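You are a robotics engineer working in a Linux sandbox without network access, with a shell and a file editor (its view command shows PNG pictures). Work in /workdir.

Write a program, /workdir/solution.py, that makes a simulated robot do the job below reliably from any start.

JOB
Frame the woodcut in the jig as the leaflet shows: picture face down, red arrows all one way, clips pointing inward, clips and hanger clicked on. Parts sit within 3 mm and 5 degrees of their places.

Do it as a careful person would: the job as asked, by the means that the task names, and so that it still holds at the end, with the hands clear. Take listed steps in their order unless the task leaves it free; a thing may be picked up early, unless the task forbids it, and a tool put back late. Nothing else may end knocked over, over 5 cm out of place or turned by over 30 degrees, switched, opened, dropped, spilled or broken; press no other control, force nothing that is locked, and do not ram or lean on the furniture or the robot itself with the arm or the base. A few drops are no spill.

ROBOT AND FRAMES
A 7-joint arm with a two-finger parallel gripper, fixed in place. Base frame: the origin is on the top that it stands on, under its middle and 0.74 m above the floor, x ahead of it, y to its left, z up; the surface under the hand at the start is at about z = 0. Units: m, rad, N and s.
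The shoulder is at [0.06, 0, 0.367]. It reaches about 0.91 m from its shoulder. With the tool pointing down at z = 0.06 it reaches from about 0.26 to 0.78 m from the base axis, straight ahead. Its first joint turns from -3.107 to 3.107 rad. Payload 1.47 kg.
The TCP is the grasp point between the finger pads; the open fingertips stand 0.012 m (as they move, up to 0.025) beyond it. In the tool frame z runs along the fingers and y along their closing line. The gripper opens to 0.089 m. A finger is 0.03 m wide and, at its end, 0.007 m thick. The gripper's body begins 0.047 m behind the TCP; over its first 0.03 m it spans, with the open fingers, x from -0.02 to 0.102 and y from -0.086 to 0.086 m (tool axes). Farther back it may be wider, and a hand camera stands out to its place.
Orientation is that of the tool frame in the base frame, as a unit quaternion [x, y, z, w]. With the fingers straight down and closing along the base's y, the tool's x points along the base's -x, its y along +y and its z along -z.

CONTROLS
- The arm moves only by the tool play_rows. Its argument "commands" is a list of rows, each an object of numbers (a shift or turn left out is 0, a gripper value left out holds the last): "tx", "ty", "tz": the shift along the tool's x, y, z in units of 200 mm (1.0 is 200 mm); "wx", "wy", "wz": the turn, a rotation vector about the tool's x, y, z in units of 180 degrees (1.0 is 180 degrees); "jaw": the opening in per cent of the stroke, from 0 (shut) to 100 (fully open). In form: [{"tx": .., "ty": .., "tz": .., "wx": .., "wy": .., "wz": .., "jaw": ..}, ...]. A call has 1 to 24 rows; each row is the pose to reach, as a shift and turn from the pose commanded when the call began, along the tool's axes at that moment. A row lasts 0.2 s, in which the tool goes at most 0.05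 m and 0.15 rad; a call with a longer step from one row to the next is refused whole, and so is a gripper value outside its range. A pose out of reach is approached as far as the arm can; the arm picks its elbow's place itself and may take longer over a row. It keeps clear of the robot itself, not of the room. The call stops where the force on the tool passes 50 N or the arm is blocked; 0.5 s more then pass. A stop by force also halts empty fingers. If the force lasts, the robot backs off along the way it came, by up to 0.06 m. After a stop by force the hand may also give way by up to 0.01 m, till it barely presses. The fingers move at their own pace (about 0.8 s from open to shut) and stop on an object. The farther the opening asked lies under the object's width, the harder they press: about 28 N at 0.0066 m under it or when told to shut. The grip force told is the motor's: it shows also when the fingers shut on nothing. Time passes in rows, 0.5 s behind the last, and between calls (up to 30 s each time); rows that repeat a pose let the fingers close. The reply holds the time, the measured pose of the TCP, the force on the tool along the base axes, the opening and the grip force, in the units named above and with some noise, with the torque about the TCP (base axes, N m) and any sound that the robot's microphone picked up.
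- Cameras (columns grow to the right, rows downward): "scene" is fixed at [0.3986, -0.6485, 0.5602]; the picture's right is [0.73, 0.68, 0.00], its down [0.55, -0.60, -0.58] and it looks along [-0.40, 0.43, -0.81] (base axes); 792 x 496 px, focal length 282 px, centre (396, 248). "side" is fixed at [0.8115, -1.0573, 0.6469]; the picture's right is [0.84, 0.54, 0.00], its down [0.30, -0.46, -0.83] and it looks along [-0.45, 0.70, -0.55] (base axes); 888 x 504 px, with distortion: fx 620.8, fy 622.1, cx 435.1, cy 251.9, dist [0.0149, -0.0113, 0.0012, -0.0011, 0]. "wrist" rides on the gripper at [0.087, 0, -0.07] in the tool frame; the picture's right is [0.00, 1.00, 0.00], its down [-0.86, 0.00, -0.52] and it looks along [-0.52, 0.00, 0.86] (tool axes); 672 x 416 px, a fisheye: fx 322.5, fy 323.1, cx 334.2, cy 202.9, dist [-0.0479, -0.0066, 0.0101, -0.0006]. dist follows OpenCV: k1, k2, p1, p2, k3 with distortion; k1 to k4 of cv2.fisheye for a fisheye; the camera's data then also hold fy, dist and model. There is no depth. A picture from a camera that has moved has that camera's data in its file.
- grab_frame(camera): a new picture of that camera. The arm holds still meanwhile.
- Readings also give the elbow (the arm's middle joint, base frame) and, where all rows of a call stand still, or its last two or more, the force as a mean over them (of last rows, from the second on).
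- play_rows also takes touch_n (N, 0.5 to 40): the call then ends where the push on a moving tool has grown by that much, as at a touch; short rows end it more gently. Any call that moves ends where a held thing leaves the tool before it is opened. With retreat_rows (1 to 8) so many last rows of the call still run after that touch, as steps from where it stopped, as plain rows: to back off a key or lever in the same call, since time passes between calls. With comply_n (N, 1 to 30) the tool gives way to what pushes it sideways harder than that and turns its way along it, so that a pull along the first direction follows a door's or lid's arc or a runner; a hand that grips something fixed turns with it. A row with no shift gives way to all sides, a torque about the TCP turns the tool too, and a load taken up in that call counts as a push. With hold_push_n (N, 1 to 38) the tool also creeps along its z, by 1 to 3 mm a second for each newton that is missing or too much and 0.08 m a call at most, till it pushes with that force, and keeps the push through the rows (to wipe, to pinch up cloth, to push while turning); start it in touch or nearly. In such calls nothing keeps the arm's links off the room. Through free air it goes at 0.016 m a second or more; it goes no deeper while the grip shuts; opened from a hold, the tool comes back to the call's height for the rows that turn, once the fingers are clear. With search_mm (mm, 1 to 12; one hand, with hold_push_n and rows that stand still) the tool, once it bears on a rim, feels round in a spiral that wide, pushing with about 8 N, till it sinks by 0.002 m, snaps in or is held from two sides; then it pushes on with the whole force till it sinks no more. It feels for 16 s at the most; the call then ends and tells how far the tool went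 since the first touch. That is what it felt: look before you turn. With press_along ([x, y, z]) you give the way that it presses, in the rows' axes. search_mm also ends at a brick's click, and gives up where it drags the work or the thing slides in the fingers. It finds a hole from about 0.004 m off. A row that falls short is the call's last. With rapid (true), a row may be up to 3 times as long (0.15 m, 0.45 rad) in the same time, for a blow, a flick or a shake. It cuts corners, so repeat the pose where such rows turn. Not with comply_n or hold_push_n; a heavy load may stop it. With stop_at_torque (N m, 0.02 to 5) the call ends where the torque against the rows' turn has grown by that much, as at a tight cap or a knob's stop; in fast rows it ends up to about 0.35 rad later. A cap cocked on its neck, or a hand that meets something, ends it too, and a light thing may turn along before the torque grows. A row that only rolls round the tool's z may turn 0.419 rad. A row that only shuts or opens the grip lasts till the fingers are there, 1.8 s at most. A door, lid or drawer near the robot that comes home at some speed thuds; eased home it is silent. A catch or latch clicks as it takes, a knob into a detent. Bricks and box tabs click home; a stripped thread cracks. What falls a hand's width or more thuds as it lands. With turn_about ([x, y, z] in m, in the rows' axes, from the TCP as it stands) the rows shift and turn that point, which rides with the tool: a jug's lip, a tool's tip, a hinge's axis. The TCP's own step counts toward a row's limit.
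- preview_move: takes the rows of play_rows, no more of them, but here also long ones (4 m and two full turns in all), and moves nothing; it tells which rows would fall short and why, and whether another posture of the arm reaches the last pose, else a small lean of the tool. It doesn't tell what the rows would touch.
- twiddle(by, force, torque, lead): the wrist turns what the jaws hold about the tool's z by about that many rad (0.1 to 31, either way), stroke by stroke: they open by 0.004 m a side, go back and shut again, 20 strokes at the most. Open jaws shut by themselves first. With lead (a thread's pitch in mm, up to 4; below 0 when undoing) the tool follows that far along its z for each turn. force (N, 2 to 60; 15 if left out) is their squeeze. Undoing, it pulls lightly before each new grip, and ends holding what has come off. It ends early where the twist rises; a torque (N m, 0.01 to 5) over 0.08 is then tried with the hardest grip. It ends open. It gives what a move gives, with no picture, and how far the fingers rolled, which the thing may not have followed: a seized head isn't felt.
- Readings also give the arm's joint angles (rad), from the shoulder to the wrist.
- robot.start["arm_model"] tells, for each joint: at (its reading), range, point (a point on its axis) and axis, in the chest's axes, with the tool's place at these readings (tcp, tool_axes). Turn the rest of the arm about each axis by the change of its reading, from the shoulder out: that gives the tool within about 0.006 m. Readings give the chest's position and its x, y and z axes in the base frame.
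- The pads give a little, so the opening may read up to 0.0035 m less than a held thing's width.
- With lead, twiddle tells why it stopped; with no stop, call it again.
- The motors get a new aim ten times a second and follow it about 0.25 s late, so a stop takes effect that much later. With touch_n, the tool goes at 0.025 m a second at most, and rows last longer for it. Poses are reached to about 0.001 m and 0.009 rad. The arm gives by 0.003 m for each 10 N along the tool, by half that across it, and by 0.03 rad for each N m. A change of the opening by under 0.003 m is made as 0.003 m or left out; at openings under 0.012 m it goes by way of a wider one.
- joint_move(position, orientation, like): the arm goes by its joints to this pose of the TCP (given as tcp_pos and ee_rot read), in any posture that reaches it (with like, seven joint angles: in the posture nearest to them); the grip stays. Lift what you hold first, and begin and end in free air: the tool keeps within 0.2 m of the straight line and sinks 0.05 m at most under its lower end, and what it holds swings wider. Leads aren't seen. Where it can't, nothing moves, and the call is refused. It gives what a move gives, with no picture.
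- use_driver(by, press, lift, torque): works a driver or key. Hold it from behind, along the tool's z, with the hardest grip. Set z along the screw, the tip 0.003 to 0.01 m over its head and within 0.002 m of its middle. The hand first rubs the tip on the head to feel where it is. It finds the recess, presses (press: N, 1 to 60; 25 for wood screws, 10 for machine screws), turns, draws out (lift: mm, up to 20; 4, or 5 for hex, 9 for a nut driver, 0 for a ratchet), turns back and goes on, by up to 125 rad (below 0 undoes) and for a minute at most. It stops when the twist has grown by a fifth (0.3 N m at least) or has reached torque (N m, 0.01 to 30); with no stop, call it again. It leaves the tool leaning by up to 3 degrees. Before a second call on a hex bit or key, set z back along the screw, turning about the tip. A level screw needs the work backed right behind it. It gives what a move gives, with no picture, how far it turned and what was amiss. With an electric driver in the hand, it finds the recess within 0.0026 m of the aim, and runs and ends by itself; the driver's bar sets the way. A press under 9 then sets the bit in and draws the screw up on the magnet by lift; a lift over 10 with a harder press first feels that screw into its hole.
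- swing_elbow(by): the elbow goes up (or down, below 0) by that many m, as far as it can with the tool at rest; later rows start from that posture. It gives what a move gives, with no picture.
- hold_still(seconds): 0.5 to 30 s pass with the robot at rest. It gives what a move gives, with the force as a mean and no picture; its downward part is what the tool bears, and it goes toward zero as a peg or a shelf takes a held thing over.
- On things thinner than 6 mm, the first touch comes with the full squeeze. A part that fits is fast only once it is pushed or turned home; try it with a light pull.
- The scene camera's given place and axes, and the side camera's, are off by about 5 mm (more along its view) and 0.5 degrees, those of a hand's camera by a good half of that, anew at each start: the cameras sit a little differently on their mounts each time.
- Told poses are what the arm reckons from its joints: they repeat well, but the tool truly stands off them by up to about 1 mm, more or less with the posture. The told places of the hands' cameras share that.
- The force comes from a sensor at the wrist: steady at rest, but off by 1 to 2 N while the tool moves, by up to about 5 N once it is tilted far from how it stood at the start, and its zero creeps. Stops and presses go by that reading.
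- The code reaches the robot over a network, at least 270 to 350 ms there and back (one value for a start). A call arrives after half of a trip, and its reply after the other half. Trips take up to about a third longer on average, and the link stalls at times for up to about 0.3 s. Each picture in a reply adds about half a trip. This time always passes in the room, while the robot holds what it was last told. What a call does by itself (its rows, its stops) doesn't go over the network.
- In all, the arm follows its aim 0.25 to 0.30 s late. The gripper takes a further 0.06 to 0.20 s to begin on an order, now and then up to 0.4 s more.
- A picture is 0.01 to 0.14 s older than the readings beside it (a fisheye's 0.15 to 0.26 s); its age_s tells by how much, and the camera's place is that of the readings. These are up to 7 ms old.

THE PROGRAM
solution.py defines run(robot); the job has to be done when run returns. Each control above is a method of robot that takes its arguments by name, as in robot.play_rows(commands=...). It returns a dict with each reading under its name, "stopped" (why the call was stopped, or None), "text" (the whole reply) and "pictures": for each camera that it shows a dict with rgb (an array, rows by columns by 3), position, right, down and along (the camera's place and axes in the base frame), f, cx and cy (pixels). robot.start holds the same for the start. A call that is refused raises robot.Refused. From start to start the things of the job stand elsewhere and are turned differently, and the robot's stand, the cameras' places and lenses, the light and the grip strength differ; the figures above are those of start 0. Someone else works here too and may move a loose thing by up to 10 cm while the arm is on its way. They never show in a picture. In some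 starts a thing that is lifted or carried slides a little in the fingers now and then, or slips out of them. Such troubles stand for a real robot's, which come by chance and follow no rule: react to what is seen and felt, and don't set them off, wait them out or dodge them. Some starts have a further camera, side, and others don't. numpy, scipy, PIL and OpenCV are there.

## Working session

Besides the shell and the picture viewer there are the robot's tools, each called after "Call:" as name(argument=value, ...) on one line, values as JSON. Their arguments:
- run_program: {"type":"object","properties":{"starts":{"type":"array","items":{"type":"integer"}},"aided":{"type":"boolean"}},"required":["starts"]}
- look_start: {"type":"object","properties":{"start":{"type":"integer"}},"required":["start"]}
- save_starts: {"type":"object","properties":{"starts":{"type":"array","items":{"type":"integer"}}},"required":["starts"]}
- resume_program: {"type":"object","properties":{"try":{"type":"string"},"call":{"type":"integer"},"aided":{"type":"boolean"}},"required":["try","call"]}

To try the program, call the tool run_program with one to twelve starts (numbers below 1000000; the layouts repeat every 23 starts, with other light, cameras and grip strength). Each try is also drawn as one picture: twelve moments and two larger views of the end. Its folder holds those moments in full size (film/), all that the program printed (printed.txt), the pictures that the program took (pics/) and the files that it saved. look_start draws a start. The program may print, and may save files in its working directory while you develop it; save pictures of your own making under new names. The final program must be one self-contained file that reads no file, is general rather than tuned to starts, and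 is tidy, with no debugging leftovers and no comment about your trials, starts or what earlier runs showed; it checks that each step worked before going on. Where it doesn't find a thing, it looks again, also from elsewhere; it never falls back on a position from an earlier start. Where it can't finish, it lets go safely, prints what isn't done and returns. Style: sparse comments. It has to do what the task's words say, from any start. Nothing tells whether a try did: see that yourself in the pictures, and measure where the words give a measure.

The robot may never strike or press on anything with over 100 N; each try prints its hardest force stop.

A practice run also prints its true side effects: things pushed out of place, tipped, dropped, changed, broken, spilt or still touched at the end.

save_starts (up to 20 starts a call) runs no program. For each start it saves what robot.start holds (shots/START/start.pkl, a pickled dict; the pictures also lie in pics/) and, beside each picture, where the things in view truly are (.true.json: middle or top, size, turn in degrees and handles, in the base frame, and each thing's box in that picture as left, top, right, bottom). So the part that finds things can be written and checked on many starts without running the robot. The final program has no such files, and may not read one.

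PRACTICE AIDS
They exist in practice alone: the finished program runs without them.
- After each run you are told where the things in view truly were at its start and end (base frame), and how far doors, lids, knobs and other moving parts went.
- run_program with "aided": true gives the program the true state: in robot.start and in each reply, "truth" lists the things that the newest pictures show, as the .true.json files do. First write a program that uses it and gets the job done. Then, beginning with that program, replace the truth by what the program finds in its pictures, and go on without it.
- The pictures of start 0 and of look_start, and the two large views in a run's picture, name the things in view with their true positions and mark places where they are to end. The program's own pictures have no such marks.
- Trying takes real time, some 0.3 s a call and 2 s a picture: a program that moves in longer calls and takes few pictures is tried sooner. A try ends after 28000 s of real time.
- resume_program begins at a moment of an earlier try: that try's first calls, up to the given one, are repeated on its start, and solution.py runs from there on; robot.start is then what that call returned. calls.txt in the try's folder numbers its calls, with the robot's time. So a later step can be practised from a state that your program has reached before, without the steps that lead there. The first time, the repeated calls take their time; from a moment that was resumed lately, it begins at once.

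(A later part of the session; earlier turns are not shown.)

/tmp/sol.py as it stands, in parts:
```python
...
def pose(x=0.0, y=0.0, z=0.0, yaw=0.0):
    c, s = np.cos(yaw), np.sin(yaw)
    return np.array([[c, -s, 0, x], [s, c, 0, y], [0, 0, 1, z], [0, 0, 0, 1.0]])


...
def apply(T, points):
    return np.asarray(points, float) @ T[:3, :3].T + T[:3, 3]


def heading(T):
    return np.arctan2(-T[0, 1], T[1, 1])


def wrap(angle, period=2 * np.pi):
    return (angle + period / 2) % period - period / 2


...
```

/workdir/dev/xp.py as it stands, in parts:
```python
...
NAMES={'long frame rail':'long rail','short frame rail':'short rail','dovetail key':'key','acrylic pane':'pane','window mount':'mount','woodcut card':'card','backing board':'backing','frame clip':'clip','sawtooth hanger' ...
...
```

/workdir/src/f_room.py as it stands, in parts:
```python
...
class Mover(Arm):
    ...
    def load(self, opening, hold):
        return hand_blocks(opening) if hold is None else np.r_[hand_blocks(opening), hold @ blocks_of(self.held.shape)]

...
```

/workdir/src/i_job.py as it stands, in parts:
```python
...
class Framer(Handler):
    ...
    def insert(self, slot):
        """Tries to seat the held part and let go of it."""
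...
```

Call:
run_program(starts=[124,125,126,127,128,129], aided=true)

```text
start 124: the program ran to its end; ended at 1270 s after 663 calls; force stops 0; side effects: none; picture: runs/034_start124/film.png
truly, at the start (base frame, m): long frame rail middle [0.46, -0.254, 0.015], turned 110.0 degrees; long frame rail middle [0.455, -0.68, 0.015], turned 112.0 degrees; short frame rail middle [0.457, -0.459, 0.015], turned 119.0 degrees; short frame rail middle [0.267, 0.085, 0.015], turned 56.0 degrees; dovetail key middle [0.139, -0.296, 0.009], turned 125.0 degrees; dovetail key middle [0.099, -0.192, 0.009], turned 94.0 degrees; dovetail key middle [0.477, -0.045, 0.009], turned -46.0 degrees; dovetail key middle [0.345, -0.175, 0.009], turned -37.0 degrees; acrylic pane middle [0.292, -0.636, 0.014], turned 90.0 degrees; window mount middle [0.202, -0.636, 0.013], turned 90.0 degrees; woodcut card middle [0.112, -0.636, 0.013], turned 90.0 degrees; backing board middle [0.182, -0.068, 0.017], turned 86.0 degrees; frame clip middle [0.206, -0.193, 0.006], turned 100.0 degrees; frame clip middle [0.407, -0.121, 0.006], turned 156.0 degrees; frame clip middle [0.295, -0.057, 0.006], turned -69.0 degrees; frame clip middle [0.546, -0.13, 0.006], turned -7.0 degrees
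truly, at the end (base frame, m): long frame rail middle [0.288, -0.38, 0.024], turned 90.0 degrees; long frame rail middle [0.212, -0.38, 0.024], turned -90.0 degrees; short frame rail middle [0.25, -0.463, 0.024], turned 0.0 degrees; short frame rail middle [0.25, -0.297, 0.024], turned 180.0 degrees; dovetail key middle [0.211, -0.297, 0.028], turned 45.0 degrees; dovetail key middle [0.289, -0.464, 0.028], turned -138.0 degrees; dovetail key middle [0.211, -0.464, 0.028], turned 134.0 degrees; dovetail key middle [0.289, -0.297, 0.028], turned -42.0 degrees; acrylic pane middle [0.25, -0.38, 0.02], turned -91.0 degrees; window mount middle [0.251, -0.38, 0.023], turned -90.0 degrees; woodcut card middle [0.251, -0.38, 0.025], turned -90.0 degrees; backing board middle [0.251, -0.381, 0.031], turned 90.0 degrees; frame clip middle [0.216, -0.38, 0.037], turned -90.0 degrees; frame clip middle [0.25, -0.302, 0.037], turned 180.0 degrees; frame clip middle [0.25, -0.459, 0.037], turned -1.0 degrees; frame clip middle [0.284, -0.38, 0.037], turned 90.0 degrees
end (16, 2) 663 1269.3 747 cpu 117 MB 355

start 125: the program ran to its end; ended at 1415 s after 711 calls; force stops 0; side effects: none; picture: runs/034_start125/film.png
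truly, at the start (base frame, m): long frame rail middle [0.586, -0.064, 0.015], turned -57.0 degrees; long frame rail middle [0.823, -0.079, 0.015], turned -16.0 degrees; short frame rail middle [0.417, 0.071, 0.015], turned -107.0 degrees; short frame rail middle [0.487, 0.181, 0.015], turned 24.0 degrees; dovetail key middle [0.345, -0.095, 0.009], turned 34.0 degrees; dovetail key middle [0.352, 0.142, 0.009], turned 100.0 degrees; dovetail key middle [0.352, 0.198, 0.009], turned -101.0 degrees; dovetail key middle [0.416, -0.254, 0.009], turned 31.0 degrees; acrylic pane middle [0.762, -0.286, 0.014], turned 124.0 degrees; window mount middle [0.687, -0.336, 0.013], turned 124.0 degrees; woodcut card middle [0.613, -0.386, 0.013], turned 124.0 degrees; backing board middle [0.241, -0.006, 0.017], turned 116.0 degrees; frame clip middle [0.711, -0.169, 0.006], turned 106.0 degrees; frame clip middle [0.612, 0.026, 0.006], turned -49.0 degrees; frame clip middle [0.302, 0.104, 0.006], turned 106.0 degrees; frame clip middle [0.353, -0.18, 0.006], turned -72.0 degrees
truly, at the end (base frame, m): long frame rail middle [0.544, -0.136, 0.024], turned 135.0 degrees; long frame rail middle [0.489, -0.19, 0.024], turned -45.0 degrees; short frame rail middle [0.457, -0.103, 0.024], turned -135.0 degrees; short frame rail middle [0.575, -0.222, 0.024], turned 45.0 degrees; dovetail key middle [0.485, -0.076, 0.028], turned 177.0 degrees; dovetail key middle [0.548, -0.249, 0.028], turned -2.0 degrees; dovetail key middle [0.603, -0.194, 0.028], turned 90.0 degrees; dovetail key middle [0.43, -0.13, 0.028], turned -93.0 degrees; acrylic pane middle [0.517, -0.164, 0.02], turned 135.0 degrees; window mount middle [0.514, -0.163, 0.023], turned 135.0 degrees; woodcut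 card middle [0.514, -0.162, 0.025], turned -45.0 degrees; backing board middle [0.514, -0.163, 0.031], turned 135.0 degrees; frame clip middle [0.46, -0.106, 0.037], turned -136.0 degrees; frame clip middle [0.492, -0.187, 0.037], turned -46.0 degrees; frame clip middle [0.572, -0.219, 0.037], turned 44.0 degrees; frame clip middle [0.541, -0.139, 0.037], turned 134.0 degrees
end (16, 2) 711 1414.0 835 cpu 128 MB 313

start 126: the program ran to its end; ended at 1372 s after 672 calls; force stops 0; side effects: none; picture: runs/034_start126/film.png
truly, at the start (base frame, m): long frame rail middle [0.45, -0.45, 0.015], turned -145.0 degrees; long frame rail middle [0.497, -0.671, 0.015], turned -74.0 degrees; short frame rail middle [0.399, -0.293, 0.015], turned -169.0 degrees; short frame rail middle [0.318, -0.014, 0.015], turned 31.0 degrees; dovetail key middle [0.396, -0.173, 0.009], turned -176.0 degrees; dovetail key middle [0.122, -0.39, 0.009], turned -9.0 degrees; dovetail key middle [0.313, -0.14, 0.009], turned -58.0 degrees; dovetail key middle [0.276, -0.088, 0.009], turned 158.0 degrees; acrylic pane middle [0.338, -0.703, 0.014], turned 104.0 degrees; window mount middle [0.251, -0.725, 0.013], turned 104.0 degrees; woodcut card middle [0.164, -0.748, 0.013], turned 104.0 degrees; backing board middle [0.185, -0.138, 0.017], turned 78.0 degrees; frame clip middle [0.099, -0.317, 0.006], turned 132.0 degrees; frame clip middle [0.294, -0.188, 0.006], turned 90.0 degrees; frame clip middle [0.461, -0.074, 0.006], turned -137.0 degrees; frame clip middle [0.499, -0.179, 0.006], turned -5.0 degrees
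truly, at the end (base frame, m): long frame rail middle [0.288, -0.43, 0.024], turned 90.0 degrees; long frame rail middle [0.212, -0.43, 0.024], turned -90.0 degrees; short frame rail middle [0.25, -0.513, 0.024], turned 0.0 degrees; short frame rail middle [0.25, -0.347, 0.024], turned 180.0 degrees; dovetail key middle [0.289, -0.514, 0.028], turned -136.0 degrees; dovetail key middle [0.289, -0.346, 0.028], turned 133.0 degrees; dovetail key middle [0.211, -0.514, 0.028], turned -45.0 degrees; dovetail key middle [0.211, -0.346, 0.028], turned 45.0 degrees; acrylic pane middle [0.25, -0.43, 0.02], turned 90.0 degrees; window mount middle [0.249, -0.43, 0.023], turned -90.0 degrees; woodcut card middle [0.249, -0.43, 0.025], turned -89.0 degrees; backing board middle [0.249, -0.431, 0.031], turned 90.0 degrees; frame clip middle [0.216, -0.43, 0.037], turned -90.0 degrees; frame clip middle [0.25, -0.351, 0.037], turned 178.0 degrees; frame clip middle [0.284, -0.431, 0.037], turned 91.0 degrees; frame clip middle [0.25, -0.509, 0.037], turned 0.0 degrees
end (16, 1) 672 1371.6 819 cpu 128 MB 352

start 127: the program ran to its end; ended at 1437 s after 710 calls; force stops 0; side effects: none; picture: runs/034_start127/film.png
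truly, at the start (base frame, m): long frame rail middle [0.492, -0.419, 0.015], turned -22.0 degrees; long frame rail middle [0.492, -0.65, 0.015], turned -97.0 degrees; short frame rail middle [0.459, -0.181, 0.015], turned -23.0 degrees; short frame rail middle [0.558, -0.04, 0.015], turned -86.0 degrees; dovetail key middle [0.511, -0.09, 0.009], turned 147.0 degrees; dovetail key middle [0.377, -0.193, 0.009], turned -147.0 degrees; dovetail key middle [0.39, -0.317, 0.009], turned -42.0 degrees; dovetail key middle [0.483, 0.038, 0.009], turned -171.0 degrees; acrylic pane middle [0.344, -0.618, 0.014], turned 92.0 degrees; window mount middle [0.254, -0.621, 0.013], turned 92.0 degrees; woodcut card middle [0.164, -0.625, 0.013], turned 92.0 degrees; backing board middle [0.175, -0.088, 0.017], turned 79.0 degrees; frame clip middle [0.415, -0.519, 0.006], turned 56.0 degrees; frame clip middle [0.385, -0.055, 0.006], turned 168.0 degrees; frame clip middle [0.399, -0.246, 0.006], turned -167.0 degrees; frame clip middle [0.247, -0.159, 0.006], turned -100.0 degrees
truly, at the end (base frame, m): long frame rail middle [0.338, -0.38, 0.024], turned 90.0 degrees; long frame rail middle [0.262, -0.38, 0.024], turned -90.0 degrees; short frame rail middle [0.3, -0.297, 0.024], turned -180.0 degrees; short frame rail middle [0.3, -0.463, 0.024], turned 0.0 degrees; dovetail key middle [0.261, -0.464, 0.028], turned -48.0 degrees; dovetail key middle [0.339, -0.463, 0.028], turned -135.0 degrees; dovetail key middle [0.261, -0.296, 0.028], turned -135.0 degrees; dovetail key middle [0.338, -0.296, 0.028], turned -45.0 degrees; acrylic pane middle [0.299, -0.38, 0.02], turned -90.0 degrees; window mount middle [0.299, -0.38, 0.023], turned -90.0 degrees; woodcut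 card middle [0.299, -0.38, 0.025], turned -90.0 degrees; backing board middle [0.299, -0.38, 0.031], turned 90.0 degrees; frame clip middle [0.3, -0.301, 0.037], turned 180.0 degrees; frame clip middle [0.266, -0.38, 0.037], turned -90.0 degrees; frame clip middle [0.334, -0.38, 0.037], turned 90.0 degrees; frame clip middle [0.299, -0.459, 0.037], turned 1.0 degrees
end (16, 1) 710 1436.2 867 cpu 131 MB 334

start 128: the program ran to its end; ended at 1302 s after 636 calls; force stops 0; side effects: none; picture: runs/034_start128/film.png
truly, at the start (base frame, m): long frame rail middle [0.598, -0.058, 0.015], turned 138.0 degrees; long frame rail middle [0.859, -0.149, 0.015], turned 168.0 degrees; short frame rail middle [0.623, 0.058, 0.015], turned 86.0 degrees; short frame rail middle [0.557, 0.236, 0.015], turned 15.0 degrees; dovetail key middle [0.512, 0.108, 0.009], turned 75.0 degrees; dovetail key middle [0.398, 0.1, 0.009], turned -6.0 degrees; dovetail key middle [0.419, 0.248, 0.009], turned 21.0 degrees; dovetail key middle [0.402, 0.001, 0.009], turned -131.0 degrees; acrylic pane middle [0.743, -0.298, 0.014], turned 139.0 degrees; window mount middle [0.685, -0.366, 0.013], turned 139.0 degrees; woodcut card middle [0.626, -0.434, 0.013], turned 139.0 degrees; backing board middle [0.245, -0.05, 0.017], turned 106.0 degrees; frame clip middle [0.46, -0.02, 0.006], turned -158.0 degrees; frame clip middle [0.382, -0.034, 0.006], turned 73.0 degrees; frame clip middle [0.365, -0.114, 0.006], turned -41.0 degrees; frame clip middle [0.274, 0.16, 0.006], turned 168.0 degrees
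truly, at the end (base frame, m): long frame rail middle [0.543, -0.135, 0.024], turned 135.0 degrees; long frame rail middle [0.489, -0.189, 0.024], turned -45.0 degrees; short frame rail middle [0.575, -0.222, 0.024], turned 45.0 degrees; short frame rail middle [0.457, -0.103, 0.024], turned -135.0 degrees; dovetail key middle [0.43, -0.131, 0.028], turned 90.0 degrees; dovetail key middle [0.548, -0.249, 0.028], turned 180.0 degrees; dovetail key middle [0.603, -0.194, 0.028], turned 90.0 degrees; dovetail key middle [0.484, -0.076, 0.028], turned 1.0 degrees; acrylic pane middle [0.516, -0.163, 0.02], turned 135.0 degrees; window mount middle [0.516, -0.161, 0.023], turned 135.0 degrees; woodcut card middle [0.516, -0.161, 0.025], turned -45.0 degrees; backing board middle [0.516, -0.161, 0.031], turned 135.0 degrees; frame clip middle [0.54, -0.138, 0.037], turned 134.0 degrees; frame clip middle [0.46, -0.107, 0.037], turned -136.0 degrees; frame clip middle [0.492, -0.186, 0.037], turned -45.0 degrees; frame clip middle [0.572, -0.218, 0.037], turned 44.0 degrees
end (16, 2) 636 1301.2 751 cpu 105 MB 303

start 129: the program ran to its end; ended at 1310 s after 679 calls; force stops 0; side effects: none; picture: runs/034_start129/film.png
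truly, at the start (base frame, m): long frame rail middle [0.6, -0.112, 0.015], turned 134.0 degrees; long frame rail middle [0.744, -0.018, 0.015], turned 80.0 degrees; short frame rail middle [0.605, 0.133, 0.015], turned 25.0 degrees; short frame rail middle [0.38, 0.096, 0.015], turned 114.0 degrees; dovetail key middle [0.196, 0.11, 0.009], turned 132.0 degrees; dovetail key middle [0.503, 0.03, 0.009], turned -152.0 degrees; dovetail key middle [0.537, 0.21, 0.009], turned -121.0 degrees; dovetail key middle [0.384, -0.246, 0.009], turned 103.0 degrees; acrylic pane middle [0.702, -0.285, 0.014], turned 136.0 degrees; window mount middle [0.64, -0.35, 0.013], turned 136.0 degrees; woodcut card middle [0.578, -0.415, 0.013], turned 136.0 degrees; backing board middle [0.244, -0.026, 0.017], turned 97.0 degrees; frame clip middle [0.401, 0.223, 0.006], turned 71.0 degrees; frame clip middle [0.612, 0.049, 0.006], turned 99.0 degrees; frame clip middle [0.382, -0.01, 0.006], turned 137.0 degrees; frame clip middle [0.54, 0.05, 0.006], turned -142.0 degrees
truly, at the end (base frame, m): long frame rail middle [0.544, -0.136, 0.024], turned 135.0 degrees; long frame rail middle [0.489, -0.19, 0.024], turned -45.0 degrees; short frame rail middle [0.457, -0.104, 0.024], turned -135.0 degrees; short frame rail middle [0.575, -0.222, 0.024], turned 45.0 degrees; dovetail key middle [0.603, -0.195, 0.028], turned -90.0 degrees; dovetail key middle [0.43, -0.132, 0.028], turned -90.0 degrees; dovetail key middle [0.484, -0.077, 0.028], turned -178.0 degrees; dovetail key middle [0.548, -0.249, 0.028], turned -178.0 degrees; acrylic pane middle [0.516, -0.163, 0.02], turned -45.0 degrees; window mount middle [0.516, -0.162, 0.023], turned -45.0 degrees; woodcut card middle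 [0.516, -0.162, 0.025], turned -45.0 degrees; backing board middle [0.517, -0.162, 0.031], turned 135.0 degrees; frame clip middle [0.572, -0.219, 0.037], turned 45.0 degrees; frame clip middle [0.492, -0.187, 0.037], turned -45.0 degrees; frame clip middle [0.46, -0.107, 0.037], turned -136.0 degrees; frame clip middle [0.541, -0.139, 0.037], turned 135.0 degrees
end (6, 1) 679 1308.9 741 cpu 118 MB 303
```

```bash
cd /workdir; python dev/sm.py 034 700; grep -h "inplace short rail" runs/034*/log.txt | awk '{printf "%s ",$7}'
```

```text
== 034_start124
452 S11 backing: sight![-2.3,0.8,0.0,0.0]tilt0/0
508 S13 clip: h6.1
556 S15 clip: h6.6
579 S16 hanger: T(hanger is not seen as it was) |586 e0.46 e*0.37@-155,-14,-9t0 DONE []@663,1269s
== 034_start125
82 S1 long rail: SLIP |95 e0.34@-152,-260,-9t0 aside |120
185 S4 key: h11.7
372 S10 card: SLIP |389 e0.45@-232,90,4t0 |418 hold![2.3,-0.4,-0.3,-0.1]tilt172/8
451 S11 backing: SLIP |464 e0.39@229,-58,-9t0 slid[0.6,0.1,-2.4]
501 S12 clip: SLIP |516 e0.54 e*0.36@56,-128,-9t0
563 S13 clip: h6.7
587 S14 clip: h5.8
631 S16 hanger: aside |649 h6.8 DONE []@711,1414s
== 034_start126
189 S4 key: T(grip on key failed) |201 e0.52 e*0.46@179,-172,-9t0
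337 S8 pane: SLIP |350 e0.21@-273,-88,4t0
559 S14 clip: h6.8
605 S16 hanger: h7.0 DONE []@672,1372s
== 034_start127
279 S7 key: SLIP |295 e0.24 e*0.23@-83,-47,22t0 h11.2
402 S10 card: aside |418 |438 SLIP |450 e0.43@43,-234,-9t0
541 S12 clip: h6.2
589 S14 clip: h6.2
614 S15 clip: h6.7
637 S16 hanger: PRINT square@664,1366s DONE []@710,1436s
== 034_start128
256 S7 key: sight!none T(key is not seen as it was) |263 e0.4 e*0.3@299,-268,-9t0 h11.9
458 S12 clip: h6.1
505 S14 clip: h6.1
530 S15 clip: h6.4
557 S16 hanger: aside |575 DONE []@636,1301s
== 034_start129
241 S7 key: aside |258 h11.9
355 S10 card: aside |370 heard thud SLIP |383 e0.61@-207,-52,3t0
422 S11 backing: slid[1.3,-0.3,-3.0]
542 S16 hanger: inplacekeyFalse0.19[-0.1,-0.0,2.3]true[-0.2,0.2,1.0,2.0]tilt0/0
608 S6 key: e0.13 e*0.18@-84,38,10t0 DONE []@679,1309s
0.55 0.53 0.53 0.38 0.41 0.37 0.45 0.58 0.61 0.5 0.55 0.46 0.43 0.4 0.7 0.55 0.51 0.8 
```

```bash
cd /workdir/dev; cat > z1.py <<'E'
import sys,glob; sys.path.insert(0,'/workdir/dev')
from core import *
from xp import NAMES
W={}
for f in [f for p in sys.argv[1:] for f in sorted(glob.glob(f'/workdir/runs/{p}*/end.pkl'))]:
    d=pickle.load(open(f,'rb')); T=d['truth']
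    if not T: continue
    J=d['jig']; R=[t for t in T if 'rail' in t['name']]
    if len(R)<4: print(f,'rails',len(R)); continue
    c=np.mean([t['centre'] for t in R],0); yaw=round(heading(J)/DEG/45)*45
    F=pose(*c[:2],0,yaw*DEG); line=''
    for t in T:
        k=NAMES.get(t['name'])
        if k in SHEETS or k=='key':
            p=apply(inv(F),t['centre'])[:2]/MM
            if k=='key': p=np.abs(p)-[97-POCKET,52-POCKET]
            a=wrap(t['yaw']-yaw-45*(k=='key'),90)
            W.setdefault(k,[]).append((*p,norm(p),a))
            if norm(p)>1.8 or abs(a)>3.2: line+=f' {k}{np.round(p,1)}{a:.1f}'
    if line: print(f[14:-8],line)
for k,v in W.items(): print(k,len(v),np.abs(v).max(0))
print(T[0])
E
python z1.py 028 029 030 033 034
```

```text
030_start59  card[-0.7 -1.8]0.0
030_start63  backing[1.  1.5]0.0
034_start125  mount[1.4 1.8]0.0 card[2.1 1.1]0.0 backing[1.4 1.8]0.0
key 84 [0.77 1.05 1.1  3.  ]
pane 21 [1.41 1.   1.46 1.  ]
mount 21 [1.41 1.77 2.26 0.  ]
card 21 [2.12 1.77 2.37 1.  ]
backing 21 [1.41 1.77 2.26 0.  ]
{'name': 'long frame rail', 'centre': [0.544, -0.136, 0.024], 'size': [0.194, 0.028, 0.029], 'yaw': 135.0, 'tilt': 0, 'foot_top_z': [0.009, 0.038]}
```

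Call:
run_program(starts=[130,131,132,133,134,135], aided=true)

```text
start 130: the program ran to its end; ended at 1219 s after 625 calls; force stops 0; side effects: none; picture: runs/035_start130/film.png
truly, at the start (base frame, m): long frame rail middle [0.616, 0.005, 0.015], turned -36.0 degrees; long frame rail middle [0.852, -0.146, 0.015], turned 101.0 degrees; short frame rail middle [0.745, 0.022, 0.015], turned -75.0 degrees; short frame rail middle [0.558, 0.178, 0.015], turned -144.0 degrees; dovetail key middle [0.427, 0.185, 0.009], turned -18.0 degrees; dovetail key middle [0.375, -0.171, 0.009], turned -55.0 degrees; dovetail key middle [0.2, 0.208, 0.009], turned -103.0 degrees; dovetail key middle [0.389, 0.291, 0.009], turned 56.0 degrees; acrylic pane middle [0.736, -0.235, 0.014], turned 130.0 degrees; window mount middle [0.667, -0.293, 0.013], turned 130.0 degrees; woodcut card middle [0.597, -0.35, 0.013], turned 130.0 degrees; backing board middle [0.309, 0.108, 0.017], turned 105.0 degrees; frame clip middle [0.424, -0.133, 0.006], turned -140.0 degrees; frame clip middle [0.487, 0.299, 0.006], turned -131.0 degrees; frame clip middle [0.358, 0.338, 0.006], turned -152.0 degrees; frame clip middle [0.437, -0.186, 0.006], turned 11.0 degrees
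truly, at the end (base frame, m): long frame rail middle [0.544, -0.065, 0.024], turned 135.0 degrees; long frame rail middle [0.489, -0.119, 0.024], turned -45.0 degrees; short frame rail middle [0.576, -0.151, 0.024], turned 45.0 degrees; short frame rail middle [0.458, -0.033, 0.024], turned -135.0 degrees; dovetail key middle [0.603, -0.124, 0.028], turned 92.0 degrees; dovetail key middle [0.484, -0.005, 0.028], turned 180.0 degrees; dovetail key middle [0.43, -0.06, 0.028], turned 88.0 degrees; dovetail key middle [0.548, -0.178, 0.028], turned 2.0 degrees; acrylic pane middle [0.517, -0.092, 0.02], turned -45.0 degrees; window mount middle [0.515, -0.092, 0.023], turned -45.0 degrees; woodcut card middle [0.515, -0.093, 0.025], turned -45.0 degrees; backing board middle [0.514, -0.092, 0.031], turned 135.0 degrees; frame clip middle [0.541, -0.068, 0.037], turned 135.0 degrees; frame clip middle [0.461, -0.035, 0.037], turned -134.0 degrees; frame clip middle [0.492, -0.116, 0.037], turned -46.0 degrees; frame clip middle [0.573, -0.148, 0.037], turned 45.0 degrees
end (16, 1) 625 1218.2 640 cpu 103 MB 334

start 131: the program ran to its end; ended at 1326 s after 669 calls; force stops 0; side effects: none; picture: runs/035_start131/film.png
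truly, at the start (base frame, m): long frame rail middle [0.42, -0.445, 0.015], turned -141.0 degrees; long frame rail middle [0.525, -0.568, 0.015], turned 12.0 degrees; short frame rail middle [0.264, -0.266, 0.015], turned 31.0 degrees; short frame rail middle [0.438, -0.016, 0.015], turned -26.0 degrees; dovetail key middle [0.144, -0.118, 0.009], turned 110.0 degrees; dovetail key middle [0.474, -0.23, 0.009], turned -167.0 degrees; dovetail key middle [0.323, -0.077, 0.009], turned -42.0 degrees; dovetail key middle [0.345, -0.254, 0.009], turned 33.0 degrees; acrylic pane middle [0.317, -0.677, 0.014], turned 86.0 degrees; window mount middle [0.228, -0.67, 0.013], turned 86.0 degrees; woodcut card middle [0.138, -0.663, 0.013], turned 86.0 degrees; backing board middle [0.205, -0.122, 0.017], turned 88.0 degrees; frame clip middle [0.103, -0.54, 0.006], turned 84.0 degrees; frame clip middle [0.341, -0.137, 0.006], turned -127.0 degrees; frame clip middle [0.442, -0.343, 0.006], turned 75.0 degrees; frame clip middle [0.393, -0.162, 0.006], turned 140.0 degrees
truly, at the end (base frame, m): long frame rail middle [0.288, -0.431, 0.024], turned 90.0 degrees; long frame rail middle [0.212, -0.431, 0.024], turned -90.0 degrees; short frame rail middle [0.25, -0.513, 0.024], turned 0.0 degrees; short frame rail middle [0.25, -0.347, 0.024], turned 180.0 degrees; dovetail key middle [0.289, -0.514, 0.028], turned -138.0 degrees; dovetail key middle [0.211, -0.347, 0.028], turned -133.0 degrees; dovetail key middle [0.211, -0.514, 0.028], turned 135.0 degrees; dovetail key middle [0.289, -0.347, 0.028], turned 132.0 degrees; acrylic pane middle [0.25, -0.43, 0.02], turned 90.0 degrees; window mount middle [0.251, -0.429, 0.023], turned 90.0 degrees; woodcut card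 middle [0.251, -0.429, 0.025], turned -90.0 degrees; backing board middle [0.251, -0.429, 0.031], turned 90.0 degrees; frame clip middle [0.284, -0.431, 0.037], turned 90.0 degrees; frame clip middle [0.25, -0.351, 0.037], turned 179.0 degrees; frame clip middle [0.216, -0.431, 0.037], turned -91.0 degrees; frame clip middle [0.25, -0.509, 0.037], turned -2.0 degrees
end (16, 1) 669 1324.9 705 cpu 119 MB 329

start 132: the program ran to its end; ended at 1224 s after 631 calls; force stops 0; side effects: none; picture: runs/035_start132/film.png
truly, at the start (base frame, m): long frame rail middle [0.533, 0.457, 0.015], turned 8.0 degrees; long frame rail middle [0.62, 0.367, 0.015], turned 2.0 degrees; short frame rail middle [0.386, 0.401, 0.015], turned -86.0 degrees; short frame rail middle [0.27, 0.321, 0.015], turned 132.0 degrees; dovetail key middle [0.102, 0.334, 0.009], turned -162.0 degrees; dovetail key middle [0.23, 0.441, 0.009], turned -163.0 degrees; dovetail key middle [0.083, 0.268, 0.009], turned -53.0 degrees; dovetail key middle [0.338, 0.235, 0.009], turned -4.0 degrees; acrylic pane middle [0.725, 0.295, 0.014], turned -180.0 degrees; window mount middle [0.725, 0.205, 0.013], turned -180.0 degrees; woodcut card middle [0.725, 0.115, 0.013], turned -180.0 degrees; backing board middle [0.218, 0.18, 0.017], turned 152.0 degrees; frame clip middle [0.354, 0.522, 0.006], turned 46.0 degrees; frame clip middle [0.139, 0.453, 0.006], turned -41.0 degrees; frame clip middle [0.161, 0.363, 0.006], turned 53.0 degrees; frame clip middle [0.283, 0.506, 0.006], turned 171.0 degrees
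truly, at the end (base frame, m): long frame rail middle [0.481, 0.212, 0.024], turned 0.0 degrees; long frame rail middle [0.48, 0.289, 0.024], turned -180.0 degrees; short frame rail middle [0.398, 0.25, 0.024], turned -90.0 degrees; short frame rail middle [0.563, 0.25, 0.024], turned 90.0 degrees; dovetail key middle [0.397, 0.289, 0.028], turned 48.0 degrees; dovetail key middle [0.564, 0.212, 0.028], turned -135.0 degrees; dovetail key middle [0.564, 0.289, 0.028], turned 135.0 degrees; dovetail key middle [0.397, 0.211, 0.028], turned -45.0 degrees; acrylic pane middle [0.481, 0.25, 0.02], turned -180.0 degrees; window mount middle [0.481, 0.25, 0.023], turned -180.0 degrees; woodcut card middle [0.481, 0.25, 0.025], turned 0.0 degrees; backing board middle [0.481, 0.25, 0.031], turned -180.0 degrees; frame clip middle [0.48, 0.216, 0.037], turned 0.0 degrees; frame clip middle [0.402, 0.25, 0.037], turned -90.0 degrees; frame clip middle [0.559, 0.25, 0.037], turned 90.0 degrees; frame clip middle [0.481, 0.284, 0.037], turned -179.0 degrees
end (16, 1) 631 1223.2 636 cpu 103 MB 336

start 133: the program ran to its end; ended at 1415 s after 725 calls; force stops 0; side effects: none; picture: runs/035_start133/film.png
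truly, at the start (base frame, m): long frame rail middle [0.37, -0.467, 0.015], turned -122.0 degrees; long frame rail middle [0.379, -0.684, 0.015], turned 76.0 degrees; short frame rail middle [0.285, -0.18, 0.015], turned 78.0 degrees; short frame rail middle [0.431, -0.091, 0.015], turned 12.0 degrees; dovetail key middle [0.456, -0.286, 0.009], turned -15.0 degrees; dovetail key middle [0.124, -0.295, 0.009], turned -91.0 degrees; dovetail key middle [0.361, -0.246, 0.009], turned -127.0 degrees; dovetail key middle [0.524, -0.155, 0.009], turned -8.0 degrees; acrylic pane middle [0.245, -0.675, 0.014], turned 90.0 degrees; window mount middle [0.155, -0.675, 0.013], turned 90.0 degrees; woodcut card middle [0.065, -0.675, 0.013], turned 90.0 degrees; backing board middle [0.103, -0.192, 0.017], turned 65.0 degrees; frame clip middle [0.096, -0.546, 0.006], turned -103.0 degrees; frame clip middle [0.412, -0.274, 0.006], turned 82.0 degrees; frame clip middle [0.187, -0.221, 0.006], turned 178.0 degrees; frame clip middle [0.395, -0.32, 0.006], turned -144.0 degrees
truly, at the end (base frame, m): long frame rail middle [0.238, -0.43, 0.024], turned 90.0 degrees; long frame rail middle [0.162, -0.43, 0.024], turned -90.0 degrees; short frame rail middle [0.2, -0.347, 0.024], turned 180.0 degrees; short frame rail middle [0.2, -0.513, 0.024], turned 0.0 degrees; dovetail key middle [0.162, -0.346, 0.028], turned -137.0 degrees; dovetail key middle [0.239, -0.513, 0.028], turned -134.0 degrees; dovetail key middle [0.239, -0.346, 0.028], turned 134.0 degrees; dovetail key middle [0.161, -0.513, 0.028], turned 135.0 degrees; acrylic pane middle [0.201, -0.429, 0.02], turned 90.0 degrees; window mount middle [0.201, -0.43, 0.023], turned 90.0 degrees; woodcut card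 middle [0.201, -0.43, 0.025], turned -90.0 degrees; backing board middle [0.2, -0.43, 0.031], turned 90.0 degrees; frame clip middle [0.2, -0.509, 0.037], turned -1.0 degrees; frame clip middle [0.234, -0.429, 0.037], turned 89.0 degrees; frame clip middle [0.2, -0.351, 0.037], turned 180.0 degrees; frame clip middle [0.166, -0.429, 0.037], turned -89.0 degrees
end (16, 1) 725 1414.2 743 cpu 143 MB 333

start 134: the program ran to its end; ended at 1406 s after 703 calls; force stops 0; side effects: none; picture: runs/035_start134/film.png
truly, at the start (base frame, m): long frame rail middle [0.682, 0.054, 0.015], turned 39.0 degrees; long frame rail middle [0.883, -0.105, 0.015], turned 65.0 degrees; short frame rail middle [0.566, 0.08, 0.015], turned 105.0 degrees; short frame rail middle [0.34, 0.21, 0.015], turned -111.0 degrees; dovetail key middle [0.24, 0.093, 0.009], turned 94.0 degrees; dovetail key middle [0.465, 0.125, 0.009], turned -95.0 degrees; dovetail key middle [0.182, 0.193, 0.009], turned -21.0 degrees; dovetail key middle [0.412, -0.001, 0.009], turned -100.0 degrees; acrylic pane middle [0.727, -0.206, 0.014], turned 136.0 degrees; window mount middle [0.664, -0.271, 0.013], turned 136.0 degrees; woodcut card middle [0.601, -0.335, 0.013], turned 136.0 degrees; backing board middle [0.288, -0.023, 0.017], turned 119.0 degrees; frame clip middle [0.497, -0.248, 0.006], turned 33.0 degrees; frame clip middle [0.52, 0.179, 0.006], turned -141.0 degrees; frame clip middle [0.419, 0.187, 0.006], turned 146.0 degrees; frame clip middle [0.406, -0.202, 0.006], turned 70.0 degrees
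truly, at the end (base frame, m): long frame rail middle [0.543, -0.065, 0.024], turned 135.0 degrees; long frame rail middle [0.489, -0.119, 0.024], turned -45.0 degrees; short frame rail middle [0.575, -0.151, 0.024], turned 45.0 degrees; short frame rail middle [0.457, -0.033, 0.024], turned -135.0 degrees; dovetail key middle [0.602, -0.124, 0.028], turned -91.0 degrees; dovetail key middle [0.429, -0.06, 0.028], turned 91.0 degrees; dovetail key middle [0.547, -0.178, 0.028], turned 0.0 degrees; dovetail key middle [0.484, -0.005, 0.028], turned 3.0 degrees; acrylic pane middle [0.516, -0.092, 0.02], turned -45.0 degrees; window mount middle [0.516, -0.091, 0.023], turned -45.0 degrees; woodcut card middle [0.515, -0.092, 0.025], turned -45.0 degrees; backing board middle [0.516, -0.091, 0.031], turned 135.0 degrees; frame clip middle [0.54, -0.068, 0.037], turned 135.0 degrees; frame clip middle [0.492, -0.116, 0.037], turned -45.0 degrees; frame clip middle [0.46, -0.036, 0.037], turned -135.0 degrees; frame clip middle [0.572, -0.148, 0.037], turned 44.0 degrees
end (16, 1) 703 1404.9 720 cpu 116 MB 308

start 135: the program ran to its end; ended at 1293 s after 679 calls; force stops 0; side effects: none; picture: runs/035_start135/film.png
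truly, at the start (base frame, m): long frame rail middle [0.719, -0.016, 0.015], turned -31.0 degrees; long frame rail middle [0.89, -0.12, 0.015], turned -102.0 degrees; short frame rail middle [0.548, 0.157, 0.015], turned -139.0 degrees; short frame rail middle [0.421, 0.206, 0.015], turned -119.0 degrees; dovetail key middle [0.38, -0.088, 0.009], turned 98.0 degrees; dovetail key middle [0.327, 0.12, 0.009], turned -160.0 degrees; dovetail key middle [0.602, -0.031, 0.009], turned 5.0 degrees; dovetail key middle [0.53, 0.217, 0.009], turned -92.0 degrees; acrylic pane middle [0.703, -0.222, 0.014], turned 136.0 degrees; window mount middle [0.641, -0.287, 0.013], turned 136.0 degrees; woodcut card middle [0.578, -0.351, 0.013], turned 136.0 degrees; backing board middle [0.269, 0.061, 0.017], turned 157.0 degrees; frame clip middle [0.372, 0.092, 0.006], turned 135.0 degrees; frame clip middle [0.294, -0.08, 0.006], turned -142.0 degrees; frame clip middle [0.648, 0.085, 0.006], turned 147.0 degrees; frame clip middle [0.362, 0.265, 0.006], turned 79.0 degrees
truly, at the end (base frame, m): long frame rail middle [0.543, -0.065, 0.024], turned 135.0 degrees; long frame rail middle [0.489, -0.119, 0.024], turned -45.0 degrees; short frame rail middle [0.457, -0.033, 0.024], turned -135.0 degrees; short frame rail middle [0.575, -0.151, 0.024], turned 45.0 degrees; dovetail key middle [0.547, -0.178, 0.028], turned 0.0 degrees; dovetail key middle [0.603, -0.124, 0.028], turned 90.0 degrees; dovetail key middle [0.429, -0.06, 0.028], turned 90.0 degrees; dovetail key middle [0.484, -0.006, 0.028], turned -178.0 degrees; acrylic pane middle [0.516, -0.093, 0.02], turned 135.0 degrees; window mount middle [0.515, -0.092, 0.023], turned 135.0 degrees; woodcut card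 middle [0.514, -0.092, 0.025], turned -45.0 degrees; backing board middle [0.515, -0.093, 0.031], turned 135.0 degrees; frame clip middle [0.46, -0.036, 0.037], turned -136.0 degrees; frame clip middle [0.54, -0.068, 0.037], turned 135.0 degrees; frame clip middle [0.492, -0.116, 0.037], turned -45.0 degrees; frame clip middle [0.572, -0.148, 0.037], turned 44.0 degrees
end (16, 2) 679 1292.5 686 cpu 111 MB 334
```

```bash
cd /workdir; python dev/sm.py 035 700 | sed -E '/^[0-9]+ S[0-9]+ (clip|key): h[0-9.]+$/d'
```

```text
== 035_start130
125 S2 short rail: T(grip on short rail failed) |137 e0.41@-54,-152,-9t0
560 S16 hanger: h6.8 DONE []@625,1218s
== 035_start131
86 S1 long rail: SLIP |99 e0.5@-75,-228,-9t0
153 S3 short rail: slid[-1.4,3.9,0.6]
322 S8 pane: SLIP |335 e0.29@-8,-109,-9t0 DRAGn T(pane could not be gripped where it lay) |355 e0.43@-49,-134,-9t0
605 S16 hanger: h6.4 DONE []@669,1325s
== 035_start132
133 S3 short rail: T(grip on short rail failed) |145 e0.51@184,-146,-9t0
558 S16 hanger: inplacekeyTrue0.56[-0.1,-0.1,-3.8]true[-0.7,0.0,1.0,-4.2]tilt0/0 PRINT square@585,1157s DONE []@631,1223s
== 035_start133
89 S1 long rail: T(grip on long rail failed) |101 e0.34@-337,-186,-9t0 aside |131
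290 S7 key: sight!none T(key is not seen as it was) |297 e0.0 e0.33 e*0.28@134,76,-9t0
359 S8 pane: hold![9.0,-0.0,0.7,0.0]tilt8/8 wall -3.4 0.2 False h11.1 T(pane does not sit right) |384 e0.23@6,0,16t5 DRAGn |402 e0.3@4,-1,16t5 DRAGn |420 e0.59@0,-1,10t0
649 S16 hanger: PRINT square@687,1358s DONE []@725,1414s
== 035_start134
234 S6 key: SLIP |249 e0.43 e*0.4@427,-40,-4t90 aside |285 e0.27 e*0.22@460,-71,-9t0 h11.8
632 S16 hanger: PRINT square@665,1350s DONE []@703,1405s
== 035_start135
152 S3 short rail: inplaceshortrailFalse0.34[-0.6,-2.9,2.9]true[0.3,0.1,2.5,0.1]tilt3/0
306 S8 pane: h12.1
513 S14 clip: T(grip on clip failed) |527 e0.48 e*0.58@375,-196,-9t0
586 S16 hanger: aside |607 PRINT square@641,1241s DONE []@679,1292s
```

Call:
run_program(starts=[136,137,138,139,140,141], aided=true)

```text
start 136: the program ran to its end; ended at 1195 s after 645 calls; force stops 0; side effects: none; picture: runs/036_start136/film.png
truly, at the start (base frame, m): long frame rail middle [0.497, -0.563, 0.015], turned 138.0 degrees; long frame rail middle [0.483, -0.71, 0.015], turned 174.0 degrees; short frame rail middle [0.397, -0.26, 0.015], turned 127.0 degrees; short frame rail middle [0.368, -0.057, 0.015], turned 53.0 degrees; dovetail key middle [0.29, -0.167, 0.009], turned 16.0 degrees; dovetail key middle [0.567, -0.281, 0.009], turned -63.0 degrees; dovetail key middle [0.36, -0.371, 0.009], turned 139.0 degrees; dovetail key middle [0.401, -0.412, 0.009], turned 142.0 degrees; acrylic pane middle [0.301, -0.709, 0.014], turned 91.0 degrees; window mount middle [0.211, -0.711, 0.013], turned 91.0 degrees; woodcut card middle [0.121, -0.712, 0.013], turned 91.0 degrees; backing board middle [0.146, -0.197, 0.017], turned 66.0 degrees; frame clip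 middle [0.165, -0.324, 0.006], turned -102.0 degrees; frame clip middle [0.588, -0.237, 0.006], turned -163.0 degrees; frame clip middle [0.259, -0.259, 0.006], turned -117.0 degrees; frame clip middle [0.143, -0.377, 0.006], turned -134.0 degrees
truly, at the end (base frame, m): long frame rail middle [0.288, -0.481, 0.024], turned 90.0 degrees; long frame rail middle [0.212, -0.48, 0.024], turned -90.0 degrees; short frame rail middle [0.251, -0.563, 0.024], turned 0.0 degrees; short frame rail middle [0.25, -0.397, 0.024], turned 180.0 degrees; dovetail key middle [0.289, -0.397, 0.028], turned -45.0 degrees; dovetail key middle [0.289, -0.564, 0.028], turned -135.0 degrees; dovetail key middle [0.212, -0.396, 0.028], turned 46.0 degrees; dovetail key middle [0.212, -0.564, 0.028], turned 135.0 degrees; acrylic pane middle [0.251, -0.479, 0.02], turned -90.0 degrees; window mount middle [0.25, -0.481, 0.023], turned -90.0 degrees; woodcut card middle [0.249, -0.481, 0.025], turned -90.0 degrees; backing board middle [0.249, -0.481, 0.031], turned 90.0 degrees; frame clip middle [0.216, -0.48, 0.037], turned -92.0 degrees; frame clip middle [0.25, -0.401, 0.037], turned 180.0 degrees; frame clip middle [0.251, -0.559, 0.037], turned -2.0 degrees; frame clip middle [0.284, -0.481, 0.037], turned 91.0 degrees
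end (16, 2) 645 1194.8 690 cpu 82 MB 367

start 137: the program ran to its end; ended at 1260 s after 667 calls; force stops 0; side effects: none; picture: runs/036_start137/film.png
truly, at the start (base frame, m): long frame rail middle [0.384, -0.429, 0.015], turned 104.0 degrees; long frame rail middle [0.528, -0.658, 0.015], turned 36.0 degrees; short frame rail middle [0.356, -0.21, 0.015], turned 59.0 degrees; short frame rail middle [0.55, -0.105, 0.015], turned -68.0 degrees; dovetail key middle [0.312, -0.083, 0.009], turned -114.0 degrees; dovetail key middle [0.37, -0.11, 0.009], turned 174.0 degrees; dovetail key middle [0.281, -0.193, 0.009], turned -88.0 degrees; dovetail key middle [0.366, -0.289, 0.009], turned -101.0 degrees; acrylic pane middle [0.307, -0.683, 0.014], turned 113.0 degrees; window mount middle [0.224, -0.718, 0.013], turned 113.0 degrees; woodcut card middle [0.141, -0.753, 0.013], turned 113.0 degrees; backing board middle [0.173, -0.137, 0.017], turned 114.0 degrees; frame clip middle [0.458, -0.556, 0.006], turned 159.0 degrees; frame clip middle [0.504, -0.229, 0.006], turned -56.0 degrees; frame clip middle [0.5, -0.329, 0.006], turned 162.0 degrees; frame clip middle [0.153, -0.283, 0.006], turned 15.0 degrees
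truly, at the end (base frame, m): long frame rail middle [0.288, -0.43, 0.024], turned 90.0 degrees; long frame rail middle [0.212, -0.43, 0.024], turned -90.0 degrees; short frame rail middle [0.25, -0.513, 0.024], turned 0.0 degrees; short frame rail middle [0.25, -0.347, 0.024], turned 180.0 degrees; dovetail key middle [0.211, -0.346, 0.028], turned 45.0 degrees; dovetail key middle [0.211, -0.514, 0.028], turned 135.0 degrees; dovetail key middle [0.289, -0.514, 0.028], turned 45.0 degrees; dovetail key middle [0.288, -0.347, 0.028], turned 138.0 degrees; acrylic pane middle [0.25, -0.43, 0.02], turned -90.0 degrees; window mount middle [0.249, -0.431, 0.023], turned -90.0 degrees; woodcut card middle [0.25, -0.431, 0.025], turned -90.0 degrees; backing board middle [0.25, -0.43, 0.031], turned 90.0 degrees; frame clip middle [0.216, -0.43, 0.037], turned -90.0 degrees; frame clip middle [0.25, -0.351, 0.037], turned -180.0 degrees; frame clip middle [0.284, -0.43, 0.037], turned 89.0 degrees; frame clip middle [0.25, -0.509, 0.037], turned 0.0 degrees
end (16, 1) 667 1258.9 680 cpu 90 MB 303

start 138: the program ran to its end; ended at 1223 s after 642 calls; force stops 0; side effects: none; picture: runs/036_start138/film.png
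truly, at the start (base frame, m): long frame rail middle [0.459, -0.29, 0.015], turned 107.0 degrees; long frame rail middle [0.468, -0.629, 0.015], turned -115.0 degrees; short frame rail middle [0.561, -0.071, 0.015], turned -64.0 degrees; short frame rail middle [0.395, 0.033, 0.015], turned 93.0 degrees; dovetail key middle [0.297, -0.044, 0.009], turned -119.0 degrees; dovetail key middle [0.179, -0.282, 0.009], turned 110.0 degrees; dovetail key middle [0.61, -0.269, 0.009], turned 162.0 degrees; dovetail key middle [0.369, -0.121, 0.009], turned 93.0 degrees; acrylic pane middle [0.345, -0.649, 0.014], turned 87.0 degrees; window mount middle [0.255, -0.645, 0.013], turned 87.0 degrees; woodcut card middle [0.165, -0.641, 0.013], turned 87.0 degrees; backing board middle [0.231, -0.147, 0.017], turned 98.0 degrees; frame clip middle [0.392, -0.057, 0.006], turned -169.0 degrees; frame clip middle [0.565, -0.196, 0.006], turned -88.0 degrees; frame clip middle [0.201, -0.456, 0.006], turned -141.0 degrees; frame clip middle [0.367, -0.202, 0.006], turned 107.0 degrees
truly, at the end (base frame, m): long frame rail middle [0.338, -0.381, 0.024], turned 90.0 degrees; long frame rail middle [0.262, -0.38, 0.024], turned -90.0 degrees; short frame rail middle [0.301, -0.297, 0.024], turned -180.0 degrees; short frame rail middle [0.3, -0.463, 0.024], turned 0.0 degrees; dovetail key middle [0.339, -0.297, 0.028], turned 132.0 degrees; dovetail key middle [0.262, -0.296, 0.028], turned 42.0 degrees; dovetail key middle [0.339, -0.464, 0.028], turned -136.0 degrees; dovetail key middle [0.261, -0.464, 0.028], turned 134.0 degrees; acrylic pane middle [0.301, -0.381, 0.02], turned -90.0 degrees; window mount middle [0.3, -0.379, 0.023], turned -90.0 degrees; woodcut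 card middle [0.299, -0.38, 0.025], turned -90.0 degrees; backing board middle [0.3, -0.379, 0.031], turned 90.0 degrees; frame clip middle [0.3, -0.459, 0.037], turned 0.0 degrees; frame clip middle [0.301, -0.301, 0.037], turned 180.0 degrees; frame clip middle [0.334, -0.381, 0.037], turned 90.0 degrees; frame clip middle [0.266, -0.38, 0.037], turned -90.0 degrees
end (16, 1) 642 1222.6 675 cpu 86 MB 349

start 139: the program ran to its end; ended at 1523 s after 762 calls; force stops 0; side effects: none; picture: runs/036_start139/film.png
truly, at the start (base frame, m): long frame rail middle [0.691, 0.074, 0.015], turned 161.0 degrees; long frame rail middle [0.829, -0.018, 0.015], turned 66.0 degrees; short frame rail middle [0.34, 0.266, 0.015], turned -91.0 degrees; short frame rail middle [0.435, 0.337, 0.015], turned 134.0 degrees; dovetail key middle [0.61, 0.019, 0.009], turned 150.0 degrees; dovetail key middle [0.352, -0.123, 0.009], turned -105.0 degrees; dovetail key middle [0.428, 0.158, 0.009], turned 61.0 degrees; dovetail key middle [0.473, 0.065, 0.009], turned -139.0 degrees; acrylic pane middle [0.72, -0.24, 0.014], turned 134.0 degrees; window mount middle [0.656, -0.303, 0.013], turned 134.0 degrees; woodcut card middle [0.591, -0.366, 0.013], turned 134.0 degrees; backing board middle [0.338, 0.089, 0.017], turned 147.0 degrees; frame clip middle [0.524, 0.043, 0.006], turned 68.0 degrees; frame clip middle [0.496, 0.218, 0.006], turned -176.0 degrees; frame clip middle [0.368, -0.161, 0.006], turned -128.0 degrees; frame clip middle [0.585, 0.167, 0.006], turned 124.0 degrees
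truly, at the end (base frame, m): long frame rail middle [0.543, -0.065, 0.024], turned 135.0 degrees; long frame rail middle [0.489, -0.119, 0.024], turned -45.0 degrees; short frame rail middle [0.458, -0.033, 0.024], turned -135.0 degrees; short frame rail middle [0.575, -0.151, 0.024], turned 45.0 degrees; dovetail key middle [0.602, -0.124, 0.028], turned -91.0 degrees; dovetail key middle [0.484, -0.005, 0.028], turned 178.0 degrees; dovetail key middle [0.43, -0.06, 0.028], turned 90.0 degrees; dovetail key middle [0.548, -0.179, 0.028], turned 177.0 degrees; acrylic pane middle [0.516, -0.091, 0.02], turned -45.0 degrees; window mount middle [0.516, -0.091, 0.023], turned -45.0 degrees; woodcut card middle [0.517, -0.091, 0.025], turned -45.0 degrees; backing board middle [0.517, -0.091, 0.031], turned 135.0 degrees; frame clip middle [0.572, -0.148, 0.037], turned 45.0 degrees; frame clip middle [0.492, -0.116, 0.037], turned -45.0 degrees; frame clip middle [0.461, -0.036, 0.037], turned -136.0 degrees; frame clip middle [0.54, -0.068, 0.037], turned 135.0 degrees
end (16, 4) 762 1522.1 797 cpu 122 MB 307

start 140: the program ran to its end; ended at 1307 s after 684 calls; force stops 0; side effects: none; picture: runs/036_start140/film.png
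truly, at the start (base frame, m): long frame rail middle [0.504, -0.394, 0.015], turned 153.0 degrees; long frame rail middle [0.497, -0.599, 0.015], turned -96.0 degrees; short frame rail middle [0.344, -0.042, 0.015], turned -37.0 degrees; short frame rail middle [0.321, -0.157, 0.015], turned 46.0 degrees; dovetail key middle [0.298, -0.339, 0.009], turned -75.0 degrees; dovetail key middle [0.455, -0.096, 0.009], turned 105.0 degrees; dovetail key middle [0.413, -0.179, 0.009], turned -156.0 degrees; dovetail key middle [0.424, -0.221, 0.009], turned 120.0 degrees; acrylic pane middle [0.319, -0.732, 0.014], turned 93.0 degrees; window mount middle [0.229, -0.736, 0.013], turned 93.0 degrees; woodcut card middle [0.139, -0.741, 0.013], turned 93.0 degrees; backing board middle [0.134, -0.219, 0.017], turned 106.0 degrees; frame clip middle [0.345, -0.595, 0.006], turned 26.0 degrees; frame clip middle [0.359, -0.449, 0.006], turned -80.0 degrees; frame clip middle [0.158, -0.521, 0.006], turned 3.0 degrees; frame clip middle [0.228, -0.255, 0.006], turned 60.0 degrees
truly, at the end (base frame, m): long frame rail middle [0.288, -0.481, 0.024], turned 90.0 degrees; long frame rail middle [0.212, -0.48, 0.024], turned -90.0 degrees; short frame rail middle [0.251, -0.397, 0.024], turned 180.0 degrees; short frame rail middle [0.25, -0.563, 0.024], turned 0.0 degrees; dovetail key middle [0.289, -0.396, 0.028], turned 131.0 degrees; dovetail key middle [0.289, -0.564, 0.028], turned -136.0 degrees; dovetail key middle [0.212, -0.396, 0.028], turned -136.0 degrees; dovetail key middle [0.211, -0.563, 0.028], turned 135.0 degrees; acrylic pane middle [0.25, -0.481, 0.02], turned 90.0 degrees; window mount middle [0.25, -0.479, 0.023], turned -90.0 degrees; woodcut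 card middle [0.25, -0.48, 0.025], turned -90.0 degrees; backing board middle [0.25, -0.479, 0.031], turned 90.0 degrees; frame clip middle [0.25, -0.559, 0.037], turned 0.0 degrees; frame clip middle [0.284, -0.481, 0.037], turned 90.0 degrees; frame clip middle [0.216, -0.48, 0.037], turned -91.0 degrees; frame clip middle [0.25, -0.401, 0.037], turned 180.0 degrees
end (16, 1) 684 1306.3 705 cpu 93 MB 307

start 141: the program ran to its end; ended at 1243 s after 666 calls; force stops 0; side effects: none; picture: runs/036_start141/film.png
truly, at the start (base frame, m): long frame rail middle [0.516, -0.481, 0.015], turned 35.0 degrees; long frame rail middle [0.513, -0.643, 0.015], turned 16.0 degrees; short frame rail middle [0.388, -0.271, 0.015], turned 177.0 degrees; short frame rail middle [0.351, -0.122, 0.015], turned 126.0 degrees; dovetail key middle [0.229, -0.337, 0.009], turned 35.0 degrees; dovetail key middle [0.209, -0.562, 0.009], turned -50.0 degrees; dovetail key middle [0.491, -0.23, 0.009], turned 168.0 degrees; dovetail key middle [0.491, -0.27, 0.009], turned 65.0 degrees; acrylic pane middle [0.346, -0.74, 0.014], turned 105.0 degrees; window mount middle [0.259, -0.763, 0.013], turned 105.0 degrees; woodcut card middle [0.172, -0.786, 0.013], turned 105.0 degrees; backing board middle [0.196, -0.206, 0.017], turned 80.0 degrees; frame clip middle [0.527, -0.053, 0.006], turned 69.0 degrees; frame clip middle [0.593, -0.177, 0.006], turned 54.0 degrees; frame clip middle [0.442, -0.379, 0.006], turned -19.0 degrees; frame clip middle [0.321, -0.328, 0.006], turned -12.0 degrees
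truly, at the end (base frame, m): long frame rail middle [0.338, -0.48, 0.024], turned 90.0 degrees; long frame rail middle [0.262, -0.48, 0.024], turned -90.0 degrees; short frame rail middle [0.3, -0.397, 0.024], turned -180.0 degrees; short frame rail middle [0.301, -0.563, 0.024], turned 0.0 degrees; dovetail key middle [0.261, -0.397, 0.028], turned -135.0 degrees; dovetail key middle [0.339, -0.564, 0.028], turned 47.0 degrees; dovetail key middle [0.339, -0.397, 0.028], turned 135.0 degrees; dovetail key middle [0.262, -0.564, 0.028], turned -45.0 degrees; acrylic pane middle [0.3, -0.481, 0.02], turned 91.0 degrees; window mount middle [0.299, -0.481, 0.023], turned 90.0 degrees; woodcut card middle [0.3, -0.481, 0.025], turned -90.0 degrees; backing board middle [0.3, -0.481, 0.031], turned 90.0 degrees; frame clip middle [0.301, -0.559, 0.037], turned 0.0 degrees; frame clip middle [0.266, -0.48, 0.037], turned -90.0 degrees; frame clip middle [0.334, -0.481, 0.037], turned 90.0 degrees; frame clip middle [0.3, -0.401, 0.037], turned -179.0 degrees
end (16, 2) 666 1242.3 675 cpu 79 MB 300
```

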